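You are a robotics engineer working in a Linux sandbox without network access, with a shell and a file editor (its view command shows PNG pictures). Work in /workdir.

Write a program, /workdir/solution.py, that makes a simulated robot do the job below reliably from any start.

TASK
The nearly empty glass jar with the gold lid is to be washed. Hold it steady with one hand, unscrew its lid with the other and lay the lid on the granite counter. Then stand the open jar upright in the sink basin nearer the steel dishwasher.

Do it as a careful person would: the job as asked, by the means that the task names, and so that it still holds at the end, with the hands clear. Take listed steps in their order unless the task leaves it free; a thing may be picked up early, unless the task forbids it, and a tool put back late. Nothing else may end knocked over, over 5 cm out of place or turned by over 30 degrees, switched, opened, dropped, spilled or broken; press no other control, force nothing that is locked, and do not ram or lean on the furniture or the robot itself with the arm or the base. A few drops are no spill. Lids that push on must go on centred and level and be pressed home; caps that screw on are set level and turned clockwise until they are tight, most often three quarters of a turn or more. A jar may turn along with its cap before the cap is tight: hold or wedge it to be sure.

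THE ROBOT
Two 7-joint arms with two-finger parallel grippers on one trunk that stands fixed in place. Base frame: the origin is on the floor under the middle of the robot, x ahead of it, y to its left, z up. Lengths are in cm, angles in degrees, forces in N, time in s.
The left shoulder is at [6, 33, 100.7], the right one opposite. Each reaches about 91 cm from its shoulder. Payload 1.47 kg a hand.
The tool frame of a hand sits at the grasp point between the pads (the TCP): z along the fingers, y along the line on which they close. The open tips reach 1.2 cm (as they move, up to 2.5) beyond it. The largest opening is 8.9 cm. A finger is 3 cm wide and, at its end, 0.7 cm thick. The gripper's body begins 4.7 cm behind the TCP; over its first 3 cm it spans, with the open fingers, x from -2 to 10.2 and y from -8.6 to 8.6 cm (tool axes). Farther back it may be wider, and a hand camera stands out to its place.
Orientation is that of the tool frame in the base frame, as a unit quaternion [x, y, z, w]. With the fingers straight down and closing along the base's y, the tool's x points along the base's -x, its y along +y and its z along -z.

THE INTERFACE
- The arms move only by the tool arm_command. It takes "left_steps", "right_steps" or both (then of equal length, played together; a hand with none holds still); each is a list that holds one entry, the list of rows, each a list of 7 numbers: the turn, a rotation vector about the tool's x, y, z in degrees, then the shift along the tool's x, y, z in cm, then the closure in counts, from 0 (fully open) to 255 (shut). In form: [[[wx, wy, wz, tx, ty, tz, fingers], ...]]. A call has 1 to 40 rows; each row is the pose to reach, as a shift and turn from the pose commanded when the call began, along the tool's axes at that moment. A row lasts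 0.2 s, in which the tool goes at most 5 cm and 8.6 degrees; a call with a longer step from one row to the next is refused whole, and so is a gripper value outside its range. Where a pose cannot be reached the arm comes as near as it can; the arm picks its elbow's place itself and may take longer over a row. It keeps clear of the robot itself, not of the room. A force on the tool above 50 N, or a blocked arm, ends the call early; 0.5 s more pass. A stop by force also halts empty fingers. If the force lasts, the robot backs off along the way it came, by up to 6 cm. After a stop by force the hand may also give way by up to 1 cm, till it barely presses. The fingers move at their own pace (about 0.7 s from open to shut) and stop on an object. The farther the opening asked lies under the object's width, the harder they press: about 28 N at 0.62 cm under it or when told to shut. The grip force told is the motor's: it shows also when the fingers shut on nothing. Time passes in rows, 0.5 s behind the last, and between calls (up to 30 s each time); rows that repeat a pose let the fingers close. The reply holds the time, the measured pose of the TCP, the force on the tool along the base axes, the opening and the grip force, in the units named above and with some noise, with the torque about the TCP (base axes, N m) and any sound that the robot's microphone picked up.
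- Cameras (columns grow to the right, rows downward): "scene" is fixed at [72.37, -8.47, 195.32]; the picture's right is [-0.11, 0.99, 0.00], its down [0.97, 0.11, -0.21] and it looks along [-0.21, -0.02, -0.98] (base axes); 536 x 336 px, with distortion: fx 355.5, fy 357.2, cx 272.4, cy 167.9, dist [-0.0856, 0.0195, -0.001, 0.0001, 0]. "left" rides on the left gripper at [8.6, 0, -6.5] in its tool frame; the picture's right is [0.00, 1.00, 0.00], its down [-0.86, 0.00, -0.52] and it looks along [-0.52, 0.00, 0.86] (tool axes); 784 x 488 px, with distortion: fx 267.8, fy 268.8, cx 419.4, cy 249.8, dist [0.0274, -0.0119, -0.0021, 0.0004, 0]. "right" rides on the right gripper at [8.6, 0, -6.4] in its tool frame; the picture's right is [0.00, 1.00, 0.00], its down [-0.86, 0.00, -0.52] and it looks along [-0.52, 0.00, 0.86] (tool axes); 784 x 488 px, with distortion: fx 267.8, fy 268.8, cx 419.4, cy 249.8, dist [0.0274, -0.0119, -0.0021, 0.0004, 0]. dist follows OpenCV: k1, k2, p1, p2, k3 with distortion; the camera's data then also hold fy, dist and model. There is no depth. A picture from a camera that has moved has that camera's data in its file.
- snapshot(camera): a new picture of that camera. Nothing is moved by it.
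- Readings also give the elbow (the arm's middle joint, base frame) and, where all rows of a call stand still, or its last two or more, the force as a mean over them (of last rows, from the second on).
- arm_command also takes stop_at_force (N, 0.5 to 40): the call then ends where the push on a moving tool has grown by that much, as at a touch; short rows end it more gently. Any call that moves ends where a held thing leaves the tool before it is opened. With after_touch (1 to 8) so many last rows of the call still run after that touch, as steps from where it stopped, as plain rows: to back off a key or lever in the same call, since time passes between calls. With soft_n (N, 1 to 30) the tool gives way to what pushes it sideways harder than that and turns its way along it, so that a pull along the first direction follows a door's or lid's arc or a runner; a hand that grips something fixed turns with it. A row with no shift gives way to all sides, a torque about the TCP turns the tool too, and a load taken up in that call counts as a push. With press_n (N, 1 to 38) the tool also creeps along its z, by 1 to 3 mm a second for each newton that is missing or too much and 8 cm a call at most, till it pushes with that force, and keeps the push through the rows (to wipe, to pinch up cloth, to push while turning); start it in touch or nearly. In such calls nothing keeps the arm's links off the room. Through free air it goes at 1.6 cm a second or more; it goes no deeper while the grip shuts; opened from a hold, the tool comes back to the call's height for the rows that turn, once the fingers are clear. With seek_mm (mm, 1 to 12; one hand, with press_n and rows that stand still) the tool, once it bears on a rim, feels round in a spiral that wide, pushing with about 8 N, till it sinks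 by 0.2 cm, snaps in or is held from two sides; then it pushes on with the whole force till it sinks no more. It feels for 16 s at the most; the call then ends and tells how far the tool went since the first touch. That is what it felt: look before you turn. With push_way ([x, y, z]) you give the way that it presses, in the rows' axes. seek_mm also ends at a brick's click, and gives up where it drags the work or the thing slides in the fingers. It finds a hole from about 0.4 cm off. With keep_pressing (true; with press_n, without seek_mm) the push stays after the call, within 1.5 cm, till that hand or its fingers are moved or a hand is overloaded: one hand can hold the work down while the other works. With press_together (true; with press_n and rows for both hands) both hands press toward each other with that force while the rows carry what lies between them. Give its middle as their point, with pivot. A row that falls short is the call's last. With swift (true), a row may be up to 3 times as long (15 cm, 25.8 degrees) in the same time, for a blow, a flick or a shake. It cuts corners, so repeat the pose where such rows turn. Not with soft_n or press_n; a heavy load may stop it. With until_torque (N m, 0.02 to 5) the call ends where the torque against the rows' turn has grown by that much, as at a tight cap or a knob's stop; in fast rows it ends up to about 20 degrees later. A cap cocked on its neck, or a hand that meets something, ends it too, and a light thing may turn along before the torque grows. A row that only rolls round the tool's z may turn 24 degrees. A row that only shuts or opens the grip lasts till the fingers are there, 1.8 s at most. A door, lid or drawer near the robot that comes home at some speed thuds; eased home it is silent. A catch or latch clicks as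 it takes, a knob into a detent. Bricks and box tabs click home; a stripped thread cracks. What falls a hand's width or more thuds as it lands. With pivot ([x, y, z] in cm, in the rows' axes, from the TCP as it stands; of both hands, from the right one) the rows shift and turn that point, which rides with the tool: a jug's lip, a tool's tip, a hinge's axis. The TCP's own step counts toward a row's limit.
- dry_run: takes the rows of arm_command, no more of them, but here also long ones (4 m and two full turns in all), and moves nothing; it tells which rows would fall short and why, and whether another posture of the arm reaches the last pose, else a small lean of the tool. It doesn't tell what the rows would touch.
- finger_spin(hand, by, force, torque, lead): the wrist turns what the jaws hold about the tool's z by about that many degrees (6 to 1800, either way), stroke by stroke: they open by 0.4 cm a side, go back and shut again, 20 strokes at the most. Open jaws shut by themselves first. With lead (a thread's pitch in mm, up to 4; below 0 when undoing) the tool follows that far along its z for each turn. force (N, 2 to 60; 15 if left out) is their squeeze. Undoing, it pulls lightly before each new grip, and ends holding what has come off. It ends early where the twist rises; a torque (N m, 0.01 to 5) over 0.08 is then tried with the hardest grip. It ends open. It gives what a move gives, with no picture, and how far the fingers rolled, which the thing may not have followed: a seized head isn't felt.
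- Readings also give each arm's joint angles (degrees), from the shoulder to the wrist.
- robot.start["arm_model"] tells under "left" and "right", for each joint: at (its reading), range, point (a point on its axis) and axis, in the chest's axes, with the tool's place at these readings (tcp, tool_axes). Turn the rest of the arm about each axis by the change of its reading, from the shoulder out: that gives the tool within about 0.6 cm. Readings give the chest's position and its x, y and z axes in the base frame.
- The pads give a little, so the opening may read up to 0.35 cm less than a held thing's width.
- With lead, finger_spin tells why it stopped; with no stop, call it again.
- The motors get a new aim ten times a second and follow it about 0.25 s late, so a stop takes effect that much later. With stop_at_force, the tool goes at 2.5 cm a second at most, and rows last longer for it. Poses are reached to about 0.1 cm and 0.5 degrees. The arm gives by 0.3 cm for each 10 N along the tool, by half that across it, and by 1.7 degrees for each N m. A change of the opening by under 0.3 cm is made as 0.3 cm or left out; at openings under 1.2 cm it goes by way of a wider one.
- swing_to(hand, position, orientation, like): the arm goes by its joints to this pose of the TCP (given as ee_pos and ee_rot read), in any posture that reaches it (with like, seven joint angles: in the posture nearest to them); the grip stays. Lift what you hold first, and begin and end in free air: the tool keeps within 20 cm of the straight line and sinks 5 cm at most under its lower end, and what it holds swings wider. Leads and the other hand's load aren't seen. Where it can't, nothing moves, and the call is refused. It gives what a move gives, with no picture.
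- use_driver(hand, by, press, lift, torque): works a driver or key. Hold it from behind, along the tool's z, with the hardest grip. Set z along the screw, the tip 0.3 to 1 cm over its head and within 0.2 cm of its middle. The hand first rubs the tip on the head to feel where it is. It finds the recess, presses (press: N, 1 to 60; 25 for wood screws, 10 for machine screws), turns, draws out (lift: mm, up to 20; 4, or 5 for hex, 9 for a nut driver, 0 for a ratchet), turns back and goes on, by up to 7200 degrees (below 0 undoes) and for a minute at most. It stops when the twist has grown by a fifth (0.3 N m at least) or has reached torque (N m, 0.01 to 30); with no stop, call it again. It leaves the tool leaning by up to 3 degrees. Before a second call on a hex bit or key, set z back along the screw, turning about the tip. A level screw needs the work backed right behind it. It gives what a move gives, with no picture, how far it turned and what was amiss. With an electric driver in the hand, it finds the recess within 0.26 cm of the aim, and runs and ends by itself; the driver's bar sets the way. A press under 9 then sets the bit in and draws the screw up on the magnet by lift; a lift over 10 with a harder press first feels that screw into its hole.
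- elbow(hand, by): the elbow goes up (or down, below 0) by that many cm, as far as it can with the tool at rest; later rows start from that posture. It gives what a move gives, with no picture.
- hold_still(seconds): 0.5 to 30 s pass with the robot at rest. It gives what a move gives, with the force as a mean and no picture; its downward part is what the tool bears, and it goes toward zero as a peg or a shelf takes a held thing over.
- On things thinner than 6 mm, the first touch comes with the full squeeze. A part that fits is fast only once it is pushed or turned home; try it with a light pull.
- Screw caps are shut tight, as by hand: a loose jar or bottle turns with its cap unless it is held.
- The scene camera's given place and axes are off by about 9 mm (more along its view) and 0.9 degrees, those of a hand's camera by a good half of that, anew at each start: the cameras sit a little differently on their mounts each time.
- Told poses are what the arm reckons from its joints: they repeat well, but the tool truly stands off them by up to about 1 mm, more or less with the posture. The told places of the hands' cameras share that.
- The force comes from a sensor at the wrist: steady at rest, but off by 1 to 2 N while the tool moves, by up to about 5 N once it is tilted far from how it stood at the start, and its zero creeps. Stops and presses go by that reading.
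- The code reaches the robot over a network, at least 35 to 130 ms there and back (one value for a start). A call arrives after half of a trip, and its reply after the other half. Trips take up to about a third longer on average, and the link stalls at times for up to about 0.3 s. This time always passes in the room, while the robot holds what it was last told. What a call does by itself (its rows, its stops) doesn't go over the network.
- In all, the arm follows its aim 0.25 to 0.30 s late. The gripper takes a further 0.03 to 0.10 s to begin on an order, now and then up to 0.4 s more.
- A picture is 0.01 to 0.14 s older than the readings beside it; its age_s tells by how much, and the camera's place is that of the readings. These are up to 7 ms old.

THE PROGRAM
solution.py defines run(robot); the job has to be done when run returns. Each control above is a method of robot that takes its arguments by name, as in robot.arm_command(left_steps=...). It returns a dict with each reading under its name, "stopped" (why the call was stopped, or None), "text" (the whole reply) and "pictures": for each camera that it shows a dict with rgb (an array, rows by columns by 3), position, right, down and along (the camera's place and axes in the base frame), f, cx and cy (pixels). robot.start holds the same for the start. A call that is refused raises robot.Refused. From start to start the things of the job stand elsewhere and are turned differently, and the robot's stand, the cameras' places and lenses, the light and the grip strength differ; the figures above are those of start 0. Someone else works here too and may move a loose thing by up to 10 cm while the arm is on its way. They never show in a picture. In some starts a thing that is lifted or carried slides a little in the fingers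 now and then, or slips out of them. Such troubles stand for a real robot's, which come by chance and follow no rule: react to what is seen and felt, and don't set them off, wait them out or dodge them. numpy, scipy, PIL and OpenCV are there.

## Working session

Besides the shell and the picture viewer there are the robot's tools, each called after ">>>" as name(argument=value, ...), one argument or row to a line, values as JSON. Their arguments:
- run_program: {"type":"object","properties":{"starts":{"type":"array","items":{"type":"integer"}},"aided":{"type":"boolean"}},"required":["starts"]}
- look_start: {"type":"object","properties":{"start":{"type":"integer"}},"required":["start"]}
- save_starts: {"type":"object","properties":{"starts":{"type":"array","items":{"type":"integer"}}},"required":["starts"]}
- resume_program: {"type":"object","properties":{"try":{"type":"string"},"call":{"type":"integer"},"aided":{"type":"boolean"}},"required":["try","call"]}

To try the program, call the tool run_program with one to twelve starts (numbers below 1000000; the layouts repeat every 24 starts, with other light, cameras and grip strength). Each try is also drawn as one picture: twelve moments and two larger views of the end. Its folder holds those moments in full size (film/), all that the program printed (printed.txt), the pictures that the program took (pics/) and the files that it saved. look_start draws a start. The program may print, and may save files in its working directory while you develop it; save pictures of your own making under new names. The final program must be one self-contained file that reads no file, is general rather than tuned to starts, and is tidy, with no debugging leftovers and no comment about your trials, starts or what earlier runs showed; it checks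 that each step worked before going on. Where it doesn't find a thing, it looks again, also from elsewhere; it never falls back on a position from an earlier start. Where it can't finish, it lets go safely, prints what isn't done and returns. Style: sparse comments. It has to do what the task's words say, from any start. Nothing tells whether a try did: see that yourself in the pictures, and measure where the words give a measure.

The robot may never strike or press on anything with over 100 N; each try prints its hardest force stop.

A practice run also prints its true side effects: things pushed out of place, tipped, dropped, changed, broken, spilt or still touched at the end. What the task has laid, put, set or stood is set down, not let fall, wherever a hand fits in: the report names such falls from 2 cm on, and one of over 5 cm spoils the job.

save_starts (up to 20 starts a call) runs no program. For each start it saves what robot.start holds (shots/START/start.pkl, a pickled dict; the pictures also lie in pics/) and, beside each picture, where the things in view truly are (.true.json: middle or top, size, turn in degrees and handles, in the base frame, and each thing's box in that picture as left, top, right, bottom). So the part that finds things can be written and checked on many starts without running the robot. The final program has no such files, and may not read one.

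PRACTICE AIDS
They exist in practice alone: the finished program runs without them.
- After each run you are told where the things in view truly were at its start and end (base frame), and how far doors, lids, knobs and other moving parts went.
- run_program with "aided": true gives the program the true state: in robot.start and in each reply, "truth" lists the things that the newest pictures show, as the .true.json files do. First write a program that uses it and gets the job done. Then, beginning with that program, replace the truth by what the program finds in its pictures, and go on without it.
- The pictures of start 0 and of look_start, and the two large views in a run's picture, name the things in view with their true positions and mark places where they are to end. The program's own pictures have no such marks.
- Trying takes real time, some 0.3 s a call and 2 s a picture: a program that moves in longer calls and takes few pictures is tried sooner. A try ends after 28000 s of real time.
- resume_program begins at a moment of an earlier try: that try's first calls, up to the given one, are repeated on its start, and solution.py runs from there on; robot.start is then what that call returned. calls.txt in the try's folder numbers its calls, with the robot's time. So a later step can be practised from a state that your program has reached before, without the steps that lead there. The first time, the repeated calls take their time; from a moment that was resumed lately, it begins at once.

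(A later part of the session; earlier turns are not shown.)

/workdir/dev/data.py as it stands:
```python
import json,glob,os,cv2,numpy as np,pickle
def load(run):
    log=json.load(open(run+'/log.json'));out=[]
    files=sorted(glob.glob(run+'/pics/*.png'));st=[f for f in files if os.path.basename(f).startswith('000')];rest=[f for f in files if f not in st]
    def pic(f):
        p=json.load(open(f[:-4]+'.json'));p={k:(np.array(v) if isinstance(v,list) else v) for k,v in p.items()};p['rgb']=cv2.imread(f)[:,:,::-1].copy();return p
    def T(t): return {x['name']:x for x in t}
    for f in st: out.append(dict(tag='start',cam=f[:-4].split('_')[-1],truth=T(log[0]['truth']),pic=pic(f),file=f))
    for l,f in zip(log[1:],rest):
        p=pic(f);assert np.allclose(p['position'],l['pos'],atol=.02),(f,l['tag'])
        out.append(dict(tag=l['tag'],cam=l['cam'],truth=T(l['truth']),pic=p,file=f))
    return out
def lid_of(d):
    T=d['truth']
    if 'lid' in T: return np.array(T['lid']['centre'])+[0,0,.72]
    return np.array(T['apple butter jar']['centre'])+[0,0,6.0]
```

View /workdir/dev/m.png

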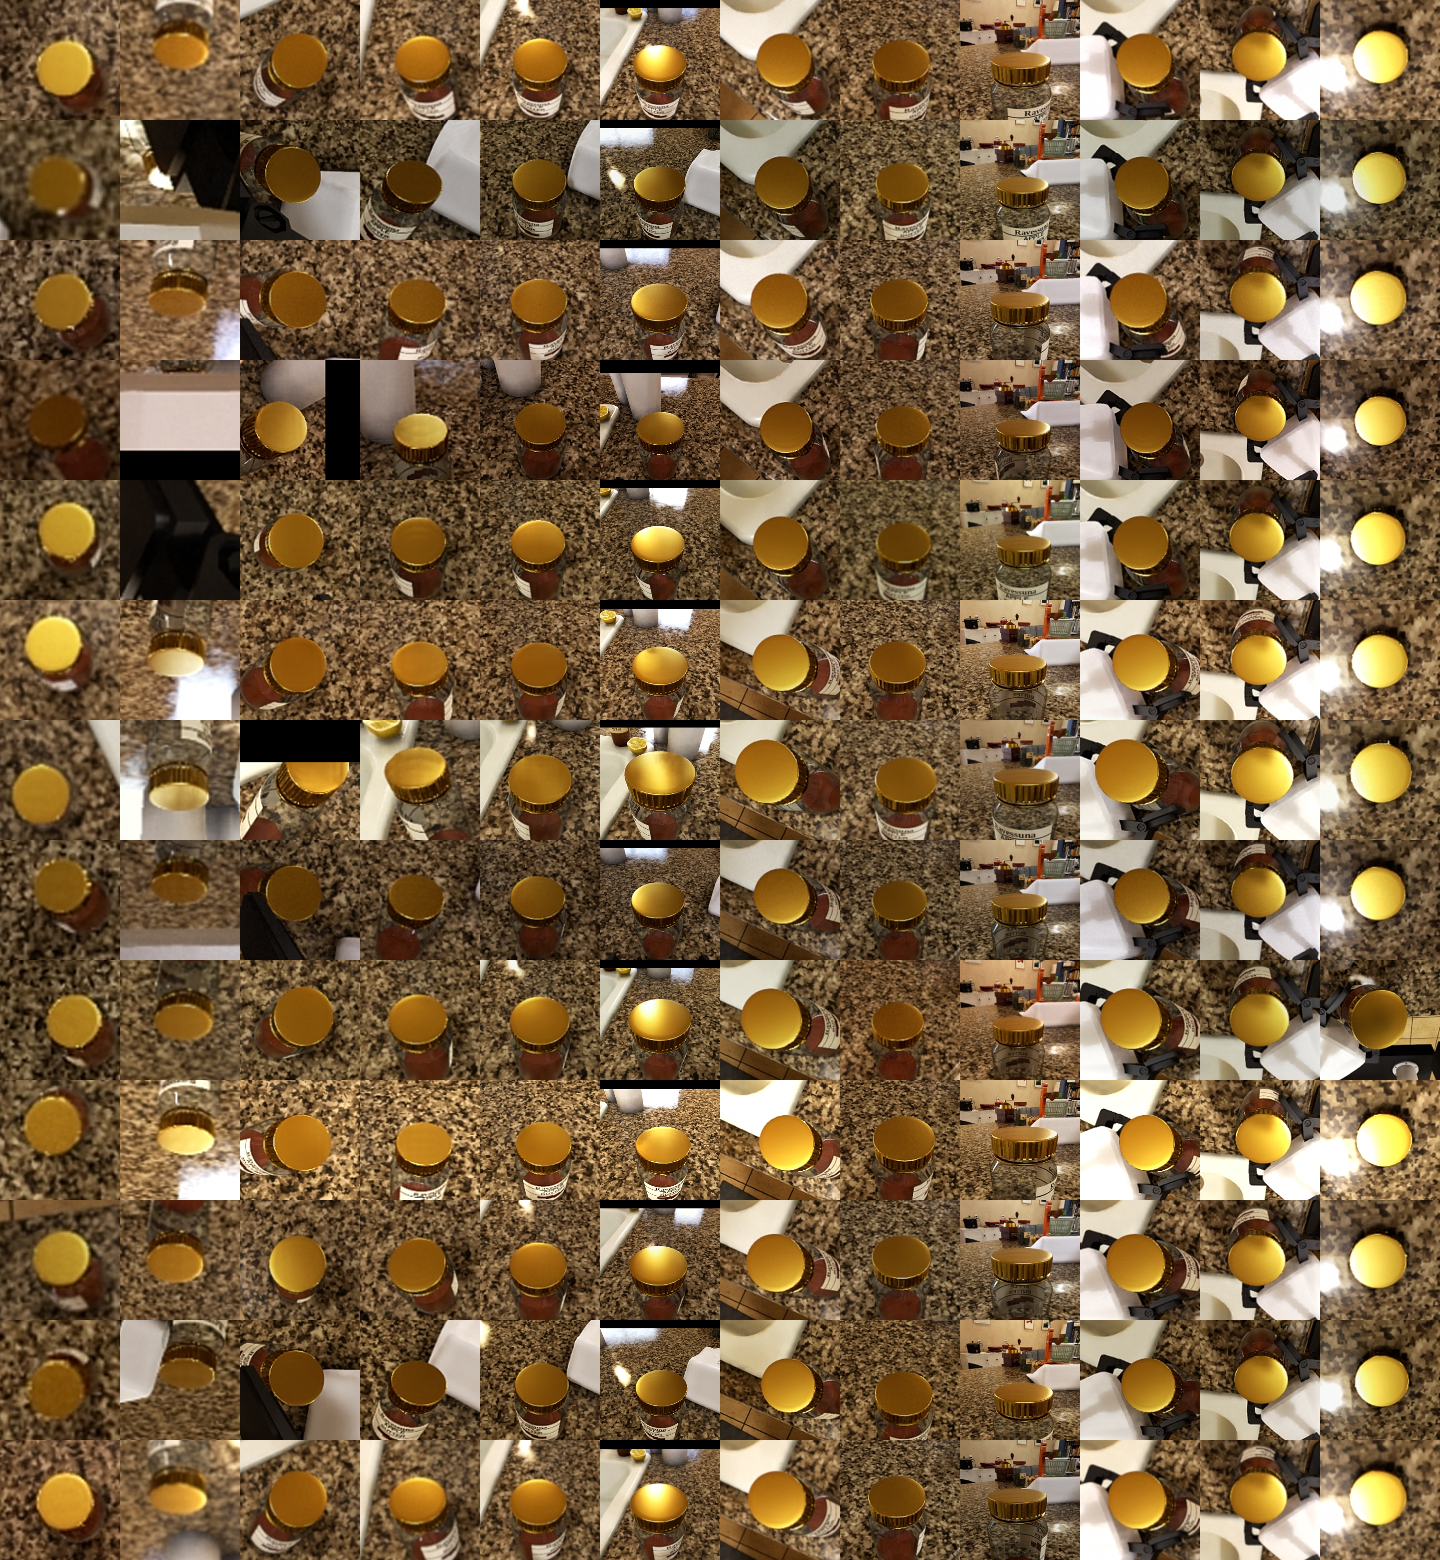

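```bash
cd /workdir; cat > dev/vis.py <<'E'
import cv2
import numpy as np
from scipy import ndimage
from scipy.optimize import least_squares
from scipy.spatial.transform import Rotation

UP = np.array([0.0, 0.0, 1.0])
LID_RADIUS = 3.05
JAR_HEIGHT = 11.6


class View:
    """A picture with its camera; fix is the mount's error (cm, rad) in the camera's axes."""

    def __init__(self, camera, picture, fix=np.zeros(6)):
        self.camera, self.picture = camera, picture
        self.rgb = picture["rgb"]
        self.focal = np.array([picture["f"], picture.get("fy", picture["f"])])
        self.middle = np.array([picture["cx"], picture["cy"]])
        self.dist = np.array(picture.get("dist", np.zeros(5)), float)
        told = np.array([picture[k] for k in ("right", "down", "along")], float)
        self.origin = np.array(picture["position"]) + fix[:3] @ told
        self.axes = Rotation.from_rotvec(fix[3:]).as_matrix() @ told

    def fixed(self, fix):
        return View(self.camera, self.picture, fix)

    def project(self, points):
        local = (points - self.origin) @ self.axes.T
        depth = np.maximum(local[..., 2], 1e-3)
        x, y = local[..., 0] / depth, local[..., 1] / depth
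        k1, k2, p1, p2, k3 = self.dist
        r2 = x * x + y * y
        gain = 1 + r2 * (k1 + r2 * (k2 + r2 * k3))
        bent = np.stack([x * gain + 2 * p1 * x * y + p2 * (r2 + 2 * x * x),
                         y * gain + p1 * (r2 + 2 * y * y) + 2 * p2 * x * y], -1)
        return np.where((r2 < 3.6)[..., None], bent * self.focal + self.middle, -1e3)

    def sample(self, points):
        """Colours (0 to 1) at a 2-D array of points, and which of these are in the picture."""
        uv = self.project(points).astype(np.float32)
        rows, cols = self.rgb.shape[:2]
        seen = (uv >= 0).all(-1) & (uv[..., 0] <= cols - 1) & (uv[..., 1] <= rows - 1)
        colours = cv2.remap(self.rgb, uv, None, cv2.INTER_LINEAR).astype(np.float32) / 255
        return colours, seen

    def slide(self, points, z):
        """Where the lines of sight through points meet the height z."""
        rays = points - self.origin
        return self.origin + rays * (z - self.origin[2]) / rays[..., 2:]


def grid(x0, x1, y0, y1, z, step):
    x, y = np.meshgrid(np.arange(x0, x1, step), np.arange(y0, y1, step), indexing="ij")
    return np.stack([x, y, np.full_like(x, z)], -1)


def calibrate(views, z, box):
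    """Matches the granite's speckle between views; gives each camera's fix and the counter's height."""
    step = 0.15
    plane = grid(*box, z, step)
    sift, found = cv2.SIFT_create(2500), []
    for view in views:
        colours, seen = view.sample(plane)
        grey = (colours.mean(-1) * 255).astype(np.uint8)
        keys = sift.detect(grey, ndimage.binary_erosion(seen, iterations=8).astype(np.uint8))
        keys = {key.pt: key for key in keys}.values()
        for key in keys:
            key.angle = 0
        keys, words = sift.compute(grey, list(keys))
        places = np.array([plane[0, 0] + [(k.pt[1] - 0.25) * step, (k.pt[0] - 0.25) * step, 0] for k in keys])
        found.append((places, words))
    pairs = []
    for i, (places_i, words_i) in enumerate(found):
        for j, (places_j, words_j) in enumerate(found[:i]):
            if min(len(places_i), len(places_j)) < 20:
                continue
            good = [(m.queryIdx, m.trainIdx) for m, n in cv2.BFMatcher().knnMatch(words_i, words_j, k=2)
                    if m.distance < 0.75 * n.distance]
            a, b = places_i[[g[0] for g in good]], places_j[[g[1] for g in good]]
            near = np.linalg.norm(a - b, axis=1) < 8
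            if near.sum() >= 12:
                keep = np.flatnonzero(near)[:250]
                pairs.append([i, j, (a[keep] - views[i].origin) @ views[i].axes.T,
                              (b[keep] - views[j].origin) @ views[j].axes.T])
    if not pairs:
        return None
    cameras = sorted({view.camera for view in views})
    spread = np.tile([0.35] * 3 + [0.006] * 3, len(cameras))

    def fixes(x):
        return dict(zip(cameras, (x[1:] * spread).reshape(-1, 6)))

    def gaps(x):
        fix = fixes(x)
        now = [view.fixed(fix[view.camera]) for view in views]
        land = lambda k, rays: now[k].slide(now[k].origin + rays @ now[k].axes, x[0])[:, :2]
        return [land(i, a) - land(j, b) for i, j, a, b in pairs]

    x = np.r_[z, np.zeros(len(spread))]
    for tolerance in (1.0, 0.3, 0.1):
        x = least_squares(lambda x: np.r_[np.concatenate(gaps(x)).ravel(), 0.15 * tolerance ** 0.5 * x[1:]],
                          x, loss="cauchy", f_scale=tolerance).x
    agree = [int((np.linalg.norm(gap, axis=1) < 0.25).sum()) for gap in gaps(x)]
    return fixes(x), x[0], [(p[0], p[1], n) for p, n in zip(pairs, agree)]


def ramp(values, low, high):
    return np.clip((values - low) / (high - low), 0, 1)


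def goldness(colours):
    hue, saturation, value = np.moveaxis(cv2.cvtColor(colours, cv2.COLOR_RGB2HSV), -1, 0)
    rich = ramp(saturation, 0.55, 0.8) * ramp(hue, 20, 27) * ramp(value, 0.08, 0.16)
    glaring = ramp(saturation, 0.12, 0.3) * ramp(hue, 38, 44) * ramp(colours[..., 1], 0.72, 0.85)
    return np.maximum(rich, glaring) * ramp(hue, 75, 65)


def band(inner, outer, step):
    n = int(outer / step) + 1
    radius = np.hypot(*np.mgrid[-n:n + 1, -n:n + 1]) * step
    kernel = ((radius >= inner) & (radius <= outer)).astype(np.float32)
    return kernel / kernel.sum()


def lid_scores(view, plane, step):
    colours, seen = view.sample(plane)
    gold = goldness(colours)
    inside = cv2.filter2D(gold, -1, band(0, LID_RADIUS - 0.3, step))
    around = cv2.filter2D(gold, -1, band(LID_RADIUS + 0.4, LID_RADIUS + 1.4, step))
    return (inside - around) * seen


def fit_lid(view, guess):
    """Fits the lid's top edge where it stands out from the background: middle, radius, share that fits."""
    middle = np.array(guess, float)
    angles = np.radians(np.arange(0, 360, 5))
    spokes = np.c_[np.cos(angles), np.sin(angles), 0 * angles]
    away = (middle - view.origin) / (view.origin[2] - middle[2])
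    spokes = spokes[spokes @ away > -0.06]
    for reach in (1.2, 0.6):
        radii = LID_RADIUS + np.arange(-reach - 0.3, reach + 0.3, 0.04)
        colours, seen = view.sample(middle + spokes[:, None] * radii[:, None])
        fall = -ndimage.gaussian_filter1d(goldness(colours), 3, axis=1, order=1)
        clear = seen.all(1) & (fall.max(1) > 0.025)
        if clear.sum() < 12:
            return None
        edge = (middle + spokes * radii[fall.argmax(1), None])[clear, :2]
        middle[:2] = least_squares(lambda c: np.linalg.norm(edge - c, axis=1) - LID_RADIUS,
                                   middle[:2], loss="cauchy", f_scale=0.1).x
    free = least_squares(lambda c: np.linalg.norm(edge - c[:2], axis=1) - c[2],
                         [*middle[:2], LID_RADIUS], loss="cauchy", f_scale=0.1)
    return middle, free.x[2], (np.abs(free.fun) < 0.15).sum() / len(spokes)
E
cat > dev/t1.py <<'E'
import sys,time;sys.path.insert(0,'dev')
from data import *;from vis import *
np.set_printoptions(precision=2,suppress=True,linewidth=220)
tags=[('B','right'),('A','right'),('C1','right'),('C2','right'),('watch','right'),('L1','left'),('held','right'),('above','right'),('laid','right')]
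ERR=[]
for run in sorted(glob.glob('runs/01[23]_*')):
    if run.endswith('012_start11'): continue
    D=load(run);G=lambda tag,cam:[d for d in D if d['tag']==tag and d['cam']==cam][0]
    t=time.time()
    fix,z,n=calibrate([View(c,G(t_,c)['pic']) for t_,c in [('start','right'),('B','right'),('A','right'),('start','left'),('L1','left')]],90.0,(52,100,-62,-6))
    print(run[5:],'z %.2f'%z,fix['right'][:3],np.degrees(fix['right'][3:]),[x[2] for x in n],'%.1fs'%(time.time()-t))
    row=[]
    for tag,cam in tags:
        d=G(tag,cam);v=View(cam,d['pic'],fix[cam]);c=lid_of(d);zz=z+c[2]-91.5
        pl=grid(c[0]-12,c[0]+12,c[1]-12,c[1]+12,zz,.25);s=lid_scores(v,pl,.25);k=np.unravel_index(s.argmax(),s.shape)
        f=fit_lid(v,pl[k]);row.append([np.nan]*5 if f is None else [*(f[0]-c)[:2],f[1],f[2],s.max()])
    ERR.append(row)
ERR=np.array(ERR)
for i,t in enumerate(tags): print(t,'mean',np.nanmean(ERR[:,i],0),'sd',np.nanstd(ERR[:,i],0),'min',np.nanmin(ERR[:,i],0),'max',np.nanmax(ERR[:,i],0),np.isnan(ERR[:,i,0]).sum())
E
python3 dev/t1.py
```

```text
012_start1 z 91.48 [ 0.12  0.07 -0.71] [0.53 0.26 0.57] [242, 245, 249, 236, 245, 246, 241, 248, 246, 232] 0.8s
012_start12 z 91.28 [ 0.28  0.32 -0.62] [-0.17  0.16 -0.03] [245, 247, 246, 188, 249, 250, 248, 248, 249, 249] 0.7s
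012_start2 z 91.51 [0.07 0.24 0.01] [-0.36 -0.34 -0.09] [244, 238, 248, 248, 248, 249, 246, 247, 247, 247] 0.7s
012_start21 z 91.36 [ 0.14  0.01 -1.74] [ 0.38  0.15 -0.36] [248, 250, 249, 244, 247, 245, 243, 248, 246, 248] 0.8s
012_start5 z 91.41 [ 0.4   0.06 -0.45] [0.1  0.15 0.11] [238, 247, 242, 195, 175, 142, 163, 242, 243, 227] 0.6s
013_start10 z 91.59 [ 0.01 -0.18 -0.13] [-0.12 -0.36  0.41] [249, 244, 246, 250, 249, 247, 249, 249, 249, 249] 0.8s
013_start11 z 91.65 [-0.2   0.32  2.07] [-0.35  0.06  1.01] [250, 247, 234, 247, 246, 235, 248, 247, 242, 245] 0.6s
013_start3 z 91.32 [ 0.25  0.59 -0.34] [ 0.23 -0.21 -0.33] [242, 244, 249, 244, 241, 217, 240, 247, 244, 247] 0.7s
013_start4 z 91.50 [ 0.09 -0.07  1.29] [ 0.37  0.23 -0.47] [249, 247, 248, 247, 198, 192, 247, 243, 245, 186] 0.6s
013_start6 z 91.58 [-0.15 -0.05 -0.58] [-0.23  0.58  0.52] [249, 249, 249, 248, 247, 248, 247, 250, 250, 248] 0.7s
013_start7 z 91.31 [ 0.28 -0.26  0.41] [-0.05 -0.3  -0.07] [250, 250, 247, 249, 203, 197, 243, 246, 247, 246] 0.6s
013_start8 z 91.50 [-0.03 -0.26 -0.97] [ 0.36  0.23 -0.51] [250, 248, 249, 249, 250, 246, 249, 248, 250, 247] 0.7s
013_start9 z 91.44 [0.13 0.08 0.4 ] [ 0.12 -0.26 -0.05] [247, 249, 250, 186, 247, 248, 223, 249, 249, 248] 0.6s
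('B', 'right') mean [-0.04 -0.03  3.14  0.73  0.83] sd [0.1  0.09 0.1  0.09 0.04] min [-0.26 -0.17  2.93  0.57  0.74] max [0.11 0.15 3.32 0.87 0.9 ] 1
('A', 'right') mean [-0.1  -0.01  3.06  0.74  0.78] sd [0.2  0.13 0.14 0.08 0.11] min [-0.6  -0.26  2.87  0.63  0.45] max [0.14 0.23 3.39 0.95 0.86] 0
('C1', 'right') mean [-0.06 -0.01  3.07  0.75  0.84] sd [0.12 0.1  0.04 0.12 0.03] min [-0.34 -0.18  3.01  0.5   0.76] max [0.1  0.23 3.17 0.92 0.88] 0
('C2', 'right') mean [-0.23 -0.04  3.    0.78  0.78] sd [0.25 0.07 0.12 0.07 0.03] min [-0.8  -0.12  2.72  0.62  0.7 ] max [0.1  0.08 3.27 0.86 0.82] 0
('watch', 'right') mean [-0.12 -0.18  3.09  0.94  0.87] sd [0.08 0.11 0.06 0.06 0.06] min [-0.28 -0.33  3.    0.74  0.71] max [0.   0.1  3.2  1.   0.95] 0
('L1', 'left') mean [-0.11  0.06  2.96  0.77  0.83] sd [0.09 0.14 0.08 0.08 0.05] min [-0.38 -0.19  2.86  0.63  0.73] max [0.03 0.32 3.13 0.92 0.92] 0
('held', 'right') mean [-0.03 -0.14  2.95  0.95  0.9 ] sd [0.06 0.1  0.04 0.06 0.01] min [-0.14 -0.29  2.9   0.76  0.87] max [0.08 0.11 3.03 1.   0.92] 0
('above', 'right') mean [0.12 0.05 3.03 0.85 0.88] sd [0.08 0.12 0.04 0.05 0.02] min [-0.05 -0.15  2.97  0.79  0.84] max [0.22 0.33 3.12 0.95 0.91] 0
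('laid', 'right') mean [-0.19 -0.08  2.73  0.63  0.79] sd [0.17 0.26 0.32 0.12 0.05] min [-0.71 -0.37  2.27  0.42  0.71] max [-0.02  0.64  3.37  0.77  0.89] 0
```

```bash
cd /workdir; cat >> dev/vis.py <<'E'


def hsv(colours):
    return np.moveaxis(cv2.cvtColor(colours, cv2.COLOR_RGB2HSV), -1, 0)


def granite(view, plane, step):
    """Where the plane shows bare speckled stone."""
    colours, seen = view.sample(plane)
    shade = np.log(colours.mean(-1) + 0.04)
    speckle = np.abs(ndimage.gaussian_filter(shade, 0.15 / step) - ndimage.median_filter(shade, int(1.8 / step) | 1))
    return (ndimage.uniform_filter((speckle > 0.08).astype(np.float32), int(2.2 / step) | 1) > 0.33) & seen


def enamel(view, plane, step):
    """Where the plane shows something smooth, pale and bright."""
    colours, seen = view.sample(plane)
    colours = cv2.GaussianBlur(colours, (0, 0), 0.2 / step)
    _, saturation, value = hsv(colours)
    pale = (saturation < 0.33) & (value > 0.5 * np.percentile(value[seen], 90)) & seen
    return ndimage.binary_opening(pale, np.ones((int(2 / step),) * 2))
E
cat > dev/t2.py <<'E'
import sys,time;sys.path.insert(0,'dev')
from data import *;from vis import *
rows=[]
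for run in ['runs/012_start1','runs/012_start12','runs/012_start5','runs/013_start6','runs/013_start4']:
    D=load(run);G=lambda tag,cam:[d for d in D if d['tag']==tag and d['cam']==cam][0]
    fix,z,n=calibrate([View(c,G(t_,c)['pic']) for t_,c in [('start','right'),('B','right'),('A','right'),('start','left')]],90.0,(52,100,-62,-6))
    row=[]
    for t_,c in [('B','right'),('A','right'),('watch','right')]:
        v=View(c,G(t_,c)['pic'],fix[c]);pl=grid(40,110,-70,60,z,.25);im=v.sample(pl)[0].copy()
        g=granite(v,pl,.25);e=enamel(v,pl,.25);im[g]=im[g]*.6+[0,.4,0];im[e]=im[e]*.6+[0,0,.4];row.append(im)
    rows.append(np.hstack(row))
cv2.imwrite('dev/m.png',(np.vstack(rows)[:,:,::-1]*255).astype('u1'))
E
python3 dev/t2.py
```

```text
(no output)
```

View /workdir/dev/m.png

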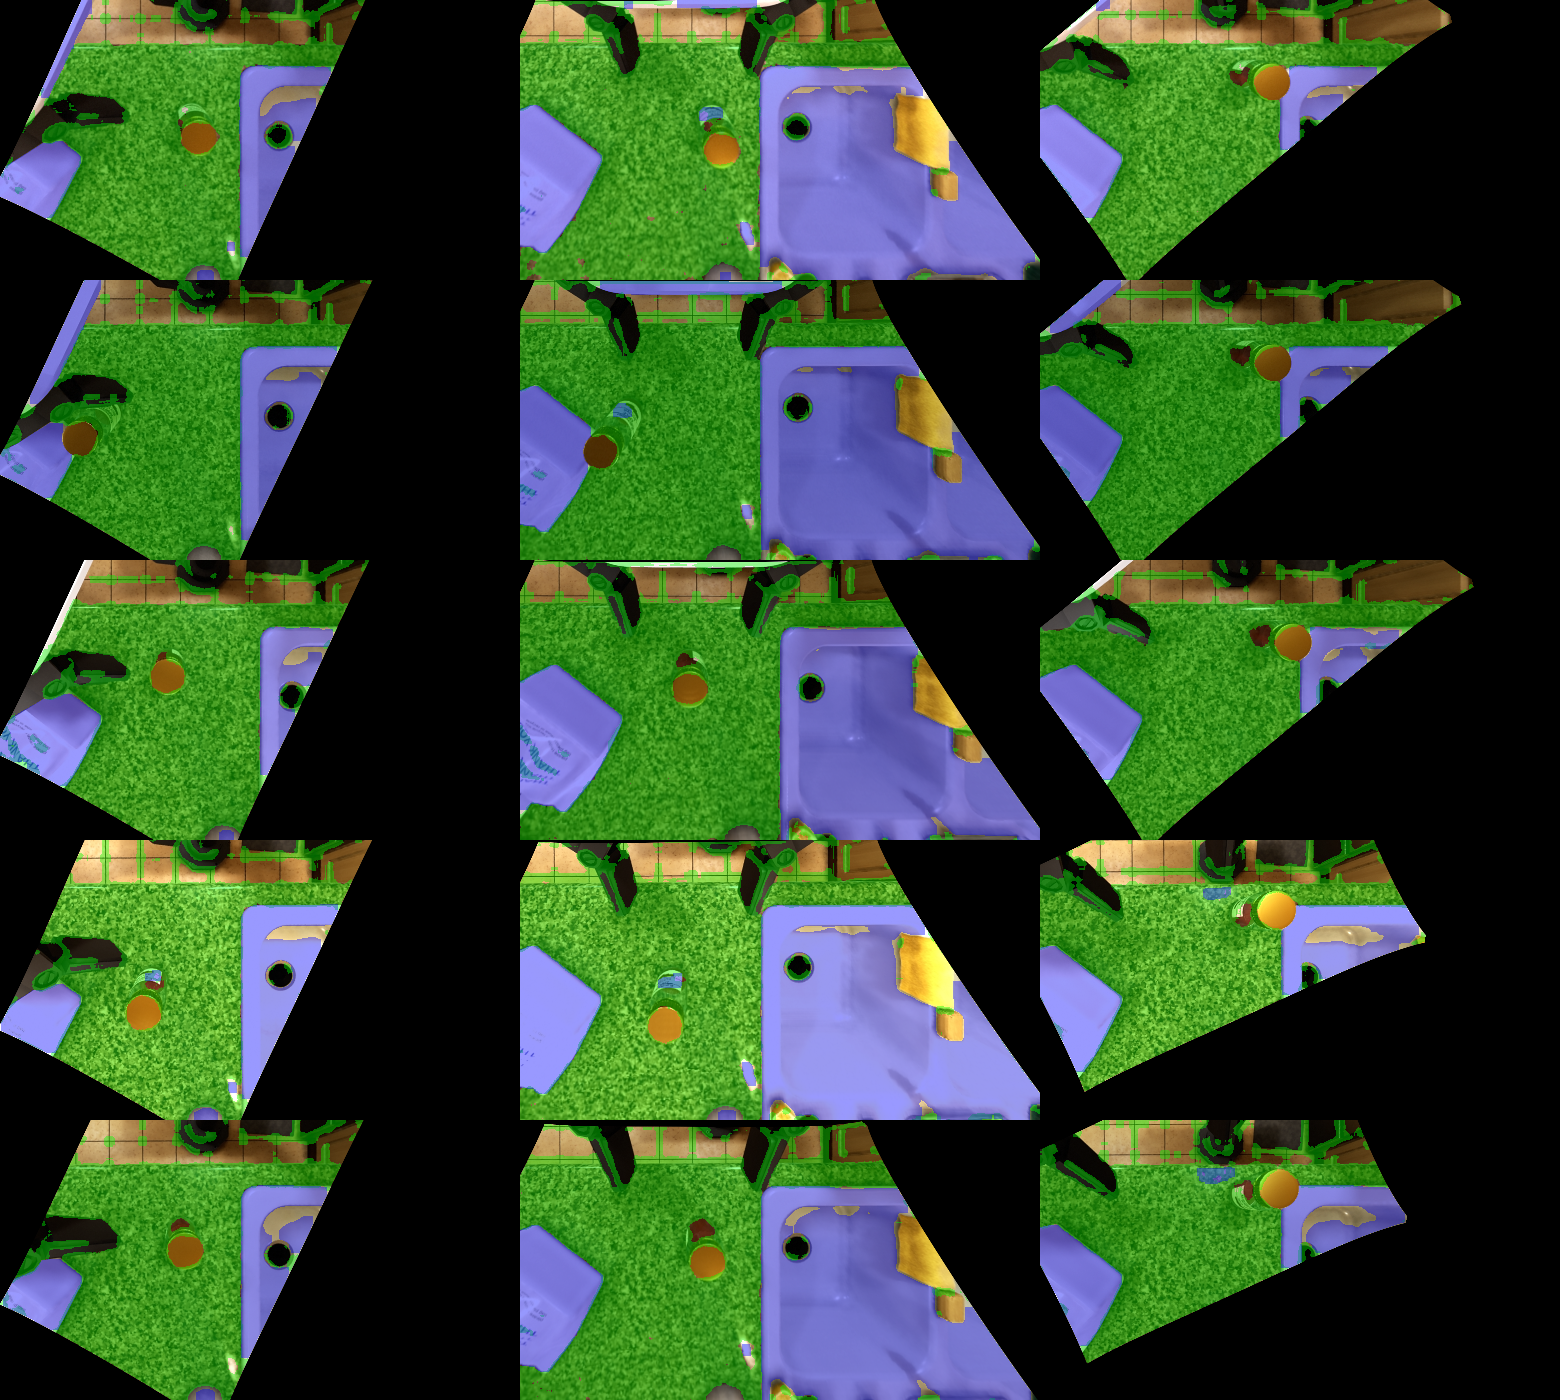

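```bash
cd /workdir; ls -la . dev runs | head -100; cat dev/base.py; cat dev/aided.py
```

```text
.:
total 36
drwxr-xr-x  7 agent agent 4096 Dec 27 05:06 .
drwxr-xr-x 22 root  root  4096 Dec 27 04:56 ..
drwxr-xr-x  2 agent agent 4096 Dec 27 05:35 dev
drwxr-xr-x  2 agent agent 4096 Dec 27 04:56 pics
drwxr-xr-x 25 agent agent 4096 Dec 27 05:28 runs
drwxr-xr-x 26 agent agent 4096 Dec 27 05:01 shots
-rw-r--r--  1 agent agent 7525 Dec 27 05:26 solution.py
drwxr-xr-x  3 agent agent 4096 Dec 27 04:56 start0

dev:
total 12256
drwxr-xr-x 2 agent agent    4096 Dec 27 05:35 .
drwxr-xr-x 7 agent agent    4096 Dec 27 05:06 ..
-rw-r--r-- 1 agent agent    4895 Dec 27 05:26 aided.py
-rw-r--r-- 1 agent agent    2630 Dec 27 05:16 base.py
-rw-r--r-- 1 agent agent     873 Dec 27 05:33 crops.py
-rw-r--r-- 1 agent agent     970 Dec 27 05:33 data.py
-rw-r--r-- 1 agent agent    1744 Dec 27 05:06 e1.py
-rw-r--r-- 1 agent agent    1575 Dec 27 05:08 e2.py
-rw-r--r-- 1 agent agent     844 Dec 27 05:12 e3.py
-rw-r--r-- 1 agent agent     899 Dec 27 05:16 e4.py
-rw-r--r-- 1 agent agent    1525 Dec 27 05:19 e5.py
-rw-r--r-- 1 agent agent    2290 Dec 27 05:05 kin.py
-rw-r--r-- 1 agent agent 2463015 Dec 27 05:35 m.png
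-rw-r--r-- 1 agent agent     425 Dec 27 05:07 mont.py
-rw-r--r-- 1 agent agent 1550745 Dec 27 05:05 o.png
-rw-r--r-- 1 agent agent    1331 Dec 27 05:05 ortho.py
-rw-r--r-- 1 agent agent 4168692 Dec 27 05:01 scenes0.png
-rw-r--r-- 1 agent agent 4276130 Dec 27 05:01 scenes1.png
-rw-r--r-- 1 agent agent     940 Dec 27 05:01 summ.py
-rw-r--r-- 1 agent agent    1318 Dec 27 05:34 t1.py
-rw-r--r-- 1 agent agent     806 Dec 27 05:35 t2.py
-rwxr-xr-x 1 agent agent     157 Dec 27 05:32 tr.sh
-rw-r--r-- 1 agent agent    7836 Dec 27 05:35 vis.py

runs:
total 100
drwxr-xr-x 25 agent agent 4096 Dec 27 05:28 .
drwxr-xr-x  7 agent agent 4096 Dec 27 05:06 ..
drwxr-xr-x  4 agent agent 4096 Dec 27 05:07 003_start0
drwxr-xr-x  4 agent agent 4096 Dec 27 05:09 004_start0
drwxr-xr-x  4 agent agent 4096 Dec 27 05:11 005_start0
drwxr-xr-x  4 agent agent 4096 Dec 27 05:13 006_start0
drwxr-xr-x  4 agent agent 4096 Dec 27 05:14 007_start0
drwxr-xr-x  4 agent agent 4096 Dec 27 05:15 008_start0
drwxr-xr-x  4 agent agent 4096 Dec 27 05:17 009_start0
drwxr-xr-x  4 agent agent 4096 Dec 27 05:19 010_start0
drwxr-xr-x  4 agent agent 4096 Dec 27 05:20 011_start0
drwxr-xr-x  4 agent agent 4096 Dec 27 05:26 012_start1
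drwxr-xr-x  4 agent agent 4096 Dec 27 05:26 012_start11
drwxr-xr-x  4 agent agent 4096 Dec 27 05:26 012_start12
drwxr-xr-x  4 agent agent 4096 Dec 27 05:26 012_start2
drwxr-xr-x  4 agent agent 4096 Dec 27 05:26 012_start21
drwxr-xr-x  4 agent agent 4096 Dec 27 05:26 012_start5
drwxr-xr-x  4 agent agent 4096 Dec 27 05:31 013_start10
drwxr-xr-x  4 agent agent 4096 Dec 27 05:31 013_start11
drwxr-xr-x  4 agent agent 4096 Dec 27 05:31 013_start3
drwxr-xr-x  4 agent agent 4096 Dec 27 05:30 013_start4
drwxr-xr-x  4 agent agent 4096 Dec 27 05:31 013_start6
drwxr-xr-x  4 agent agent 4096 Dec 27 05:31 013_start7
drwxr-xr-x  4 agent agent 4096 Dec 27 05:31 013_start8
drwxr-xr-x  4 agent agent 4096 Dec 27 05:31 013_start9
import numpy as np, cv2, pickle
from scipy.spatial.transform import Rotation as Rot
np.set_printoptions(precision=2,suppress=True,linewidth=200)
UP=np.array([0,0,1.0])
def frame(az,pitch):
    a,p=np.radians([az,pitch])
    z=np.array([np.cos(a)*np.cos(p),np.sin(a)*np.cos(p),-np.sin(p)]);x=np.array([np.cos(a)*np.sin(p),np.sin(a)*np.sin(p),np.cos(p)])
    return Rot.from_matrix(np.c_[x,np.cross(z,x),z])
class Bot:
    def __init__(s,robot):
        s.r=robot;s.s=dict(robot.start);s.grip={'left':0,'right':0};s.cmd={}
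        for h in s.grip:
            if s.s[h+'_gripper_force']>5: s.grip[h]=255
    def call(s,name,**k):
        r=getattr(s.r,name)(**k);s.s.update(r);return r
    def meas(s,h): return np.array(s.s[h+'_ee_pos']),Rot.from_quat(s.s[h+'_ee_rot'])
    def pose(s,h): return s.cmd.get(h) or s.meas(h)
    def rows(s,h,p,R,v=3.5,w=7.5):
        p0,R0=s.pose(h);R=R0 if R is None else R;p=p0 if p is None else np.array(p,float)
        d=R0.inv().apply(p-p0);a=(R0.inv()*R).as_rotvec(degrees=True)
        n=max(1,int(np.ceil(max(np.linalg.norm(d)/v,np.linalg.norm(a)/w))))
        return [[*(a*t),*(d*t),s.grip[h]] for t in np.arange(1,n+1)/n]
    def move(s,h,p=None,R=None,v=3.5,w=7.5,tag='',**k):
        rows=s.rows(h,p,R,v,w);p0,R0=s.pose(h);goal=(p0 if p is None else np.array(p,float),R0 if R is None else R)
        if len(rows)<40 and not k: rows.append(rows[-1])
        r=s.call('arm_command',**{h+'_steps':[[list(map(float,x)) for x in rows]]},**k);s.show(h,tag,r)
        s.cmd[h]=None if r['stopped'] or np.linalg.norm(goal[0]-s.meas(h)[0])>1 else goal
        return r
    def fingers(s,h,c,n=5):
        s.grip[h]=c;r=s.call('arm_command',**{h+'_steps':[[[0,0,0,0,0,0,c]]*n]});s.show(h,'grip',r);return r
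    def show(s,h,tag,r):
        print(tag,h,'t',r['time'],r[h+'_ee_pos'],'F',r[h+'_force'],'M',r[h+'_moment'],'open',r[h+'_opening'],r[h+'_gripper_force'],'q',r[h+'_joint angles'],'stop',r['stopped'],list(r.get('pictures',{})))
    def snap(s,c):
        r=s.call('snapshot',camera=c);return r['pictures'][c]
    def truth(s,name):
        return [t for t in s.s['truth'] if t['name']==name][0]
    def swing(s,h,p,R,tag='swing'):
        sg=1 if h=='right' else -1
        az=np.degrees(np.arctan2(p[1]+33*sg,p[0]-6))
        pitch=np.degrees(np.arcsin(-R.apply([0,0,1])[2]))
        roll=(frame(az,pitch).inv()*R).as_rotvec(degrees=True)[2]
        like=[sg*az,25,0,100,0,pitch-15,sg*roll]
        r=s.call('swing_to',hand=h,position=[float(x) for x in p],orientation=[float(x) for x in R.as_quat()],like=[float(x) for x in like]);s.cmd[h]=(np.array(p,float),R);s.show(h,tag,r);return r
import json
LOG=[];OUT=open('trace.txt','w')
class Fail(Exception): pass
def run(robot):
    try: job(robot)
    except Fail as e: print('FAIL',e)
    finally: json.dump(LOG,open('log.json','w'))
def job(robot):
    b=Bot(robot)
    def show(h,tag,r):
        T=[(t['name'][-3:],t['centre'],t.get('tilt')) for t in b.s['truth'] if t['name'] in('lid','apple butter jar')]
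        print(tag,h[0],r['time'],r[h+'_ee_pos'],'F',r[h+'_force'],'Mz',r[h+'_moment'][2],r[h+'_opening'],r[h+'_gripper_force'],T,(r['stopped'] or '')[:110],[l for l in r['text'].split('\n') if 'sound' in l or 'hear' in l or 'short' in l or 'thud' in l],r[h+'_joint angles'],r[h+'_elbow'],file=OUT,flush=True)
    b.show=show
    def look(c,tag):
        p=b.snap(c);LOG.append(dict(tag=tag,cam=c,truth=b.s['truth'],pos=list(p['position'])))
        t=[t for t in b.s['truth'] if t['name']=='apple butter jar']
        return np.array(t[0]['centre'][:2]+[91.5]) if t else None
    def az_of(h,p): return np.degrees(np.arctan2(p[1]+(33 if h=='right' else -33),p[0]-6))
    def fwd(az): return frame(az,0).apply([0,0,1])
    ys=b.truth('disposer sink')['top'][1];zc=91.5
    LOG.append(dict(tag='start',truth=b.s['truth']))
    W=np.array([58.5,ys-32,zc])
    b.swing('right',[56,-30,zc+25],frame(65,55),tag='B');jar=look('right','B')
    b.swing('right',[52,-28,zc+24],frame(0,35),tag='A');jar=look('right','A')
    def watch():
        b.move('right',W+[-2,-16,21],frame(25,60),tag='watch');return look('right','watch')
    for attempt in range(5):
        az=az_of('right',jar);R=frame(az,28)
        b.move('right',jar-fwd(az)*10+UP*16,R,tag='C1');j=look('right','C1')
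        if np.linalg.norm(j-jar)>1: jar=j;print('MOVED',b.s['time'],j);continue
        b.move('right',jar-fwd(az)*7.5+UP*8,R,tag='C2');j=look('right','C2')
        if np.linalg.norm(j-jar)>1: jar=j;print('MOVED',b.s['time'],j);b.move('right',b.pose('right')[0]+UP*8);continue
        b.move('right',jar-fwd(az)*.5+UP*8,R,v=1.5,tag='in')
        b.fingers('right',255,1)
        if 6.7<b.s['right_opening']<7.5:
            r=b.move('right',b.pose('right')[0]+UP*1.5,R,v=.75,tag='lift')
            if not r['stopped']:
                az=az_of('right',W);R=frame(az,28)
                r=b.move('right',W-fwd(az)*.5+UP*9.5,R,v=2,tag='carry')
            if not r['stopped']: r=b.move('right',W-fwd(az)*.5+UP*7,R,v=.25,stop_at_force=4,tag='down')
            else: print('SLIP',r['time']);look('right','slip');b.show('right','still',b.call('hold_still',seconds=1))
        b.fingers('right',0,1)
        b.move('right',b.pose('right')[0]-fwd(az)*7,R,v=2,tag='out')
        b.move('right',b.pose('right')[0]+UP*9,R,tag='up')
        jar=watch()
        if np.linalg.norm(jar-W)<2.5: break
    else: raise Fail('fetch')
    azl=az_of('left',jar);fl=fwd(azl);RL=frame(azl,3)
    b.swing('left',jar-fl*20+UP*26,frame(azl,40),tag='L0');b.move('left',jar-fl*11+UP*15,frame(azl,25),tag='L1');j=look('left','L1')
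    b.move('left',jar-fl*8+UP*6.5,RL,tag='L2');j=look('left','L2')
    if np.linalg.norm(j-jar)>1: raise Fail('moved at left')
    b.move('left',jar-fl*.5+UP*6.5,RL,v=1.5,tag='Lin');b.fingers('left',255,1)
    jar=look('right','held')
    b.move('right',jar+UP*22,frame(azl-40,90),tag='above');look('right','above')
    z=12.2
    for k in range(8):
        b.move('right',jar+UP*z,frame(azl-40,90),v=2,tag='back')
        b.fingers('right',255,1);z+=.07
        b.move('right',jar+UP*z,frame(azl+40,90),w=8,tag='turn')
        r=b.move('right',jar+UP*(z+.6),None,v=.3,tag='pull')
        if r['right_force'][2]>-2: break
        b.move('right',jar+UP*z,None,v=.3,tag='rest');b.fingers('right',40,1)
    b.move('right',jar+UP*(z+2.8),None,v=1,tag='off');look('right','off')
    S=W+[6,-14,0]
    for p,k in((S+UP*(z+2.8),{}),(S+UP*3.5,{}),(S+UP*.5,dict(stop_at_force=4))):
        r=b.move('right',p,None,v=.25 if k else 2.5,tag='lid',**k)
        if r['stopped'] and not k: print('SLIP',r['time']);look('right','lidslip');break
    b.fingers('right',0,1);b.move('right',b.pose('right')[0]*[1,1,0]+UP*(zc+17),tag='up');look('right','laid')
    jar2=watch()
    b.fingers('left',0,1)
    b.move('left',jar-fl*1.5+UP*9,frame(azl,10),v=1)
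    b.move('left',jar-fl*1+UP*11,frame(azl,62),v=1);look('left','top')
    b.move('left',jar-fl*.3+UP*8.0,None,v=.75)
    b.fingers('left',255,1);look('left','gripped')
    T=np.array([75.7,ys-8,74.5]);az=az_of('left',T);R=frame(az,62)
    for p,Q,k in((jar-fl*.3+UP*12,None,{}),(T*[1,1,0]-fwd(az)*.3+UP*(zc+12),R,{}),(T-fwd(az)*.3+UP*11,R,{}),(T-fwd(az)*.3+UP*7,R,dict(stop_at_force=4))):
        r=b.move('left',p,Q,v=.25 if k else 2.5,tag='jar',**k);look('left','carry')
        if r['stopped'] and not k: print('SLIP',r['time']);b.show('left','still',b.call('hold_still',seconds=1));break
    b.fingers('left',0,1)
    b.move('left',b.pose('left')[0]*[1,1,0]+UP*(zc+12)-fwd(az)*2,tag='up');look('left','end')
```

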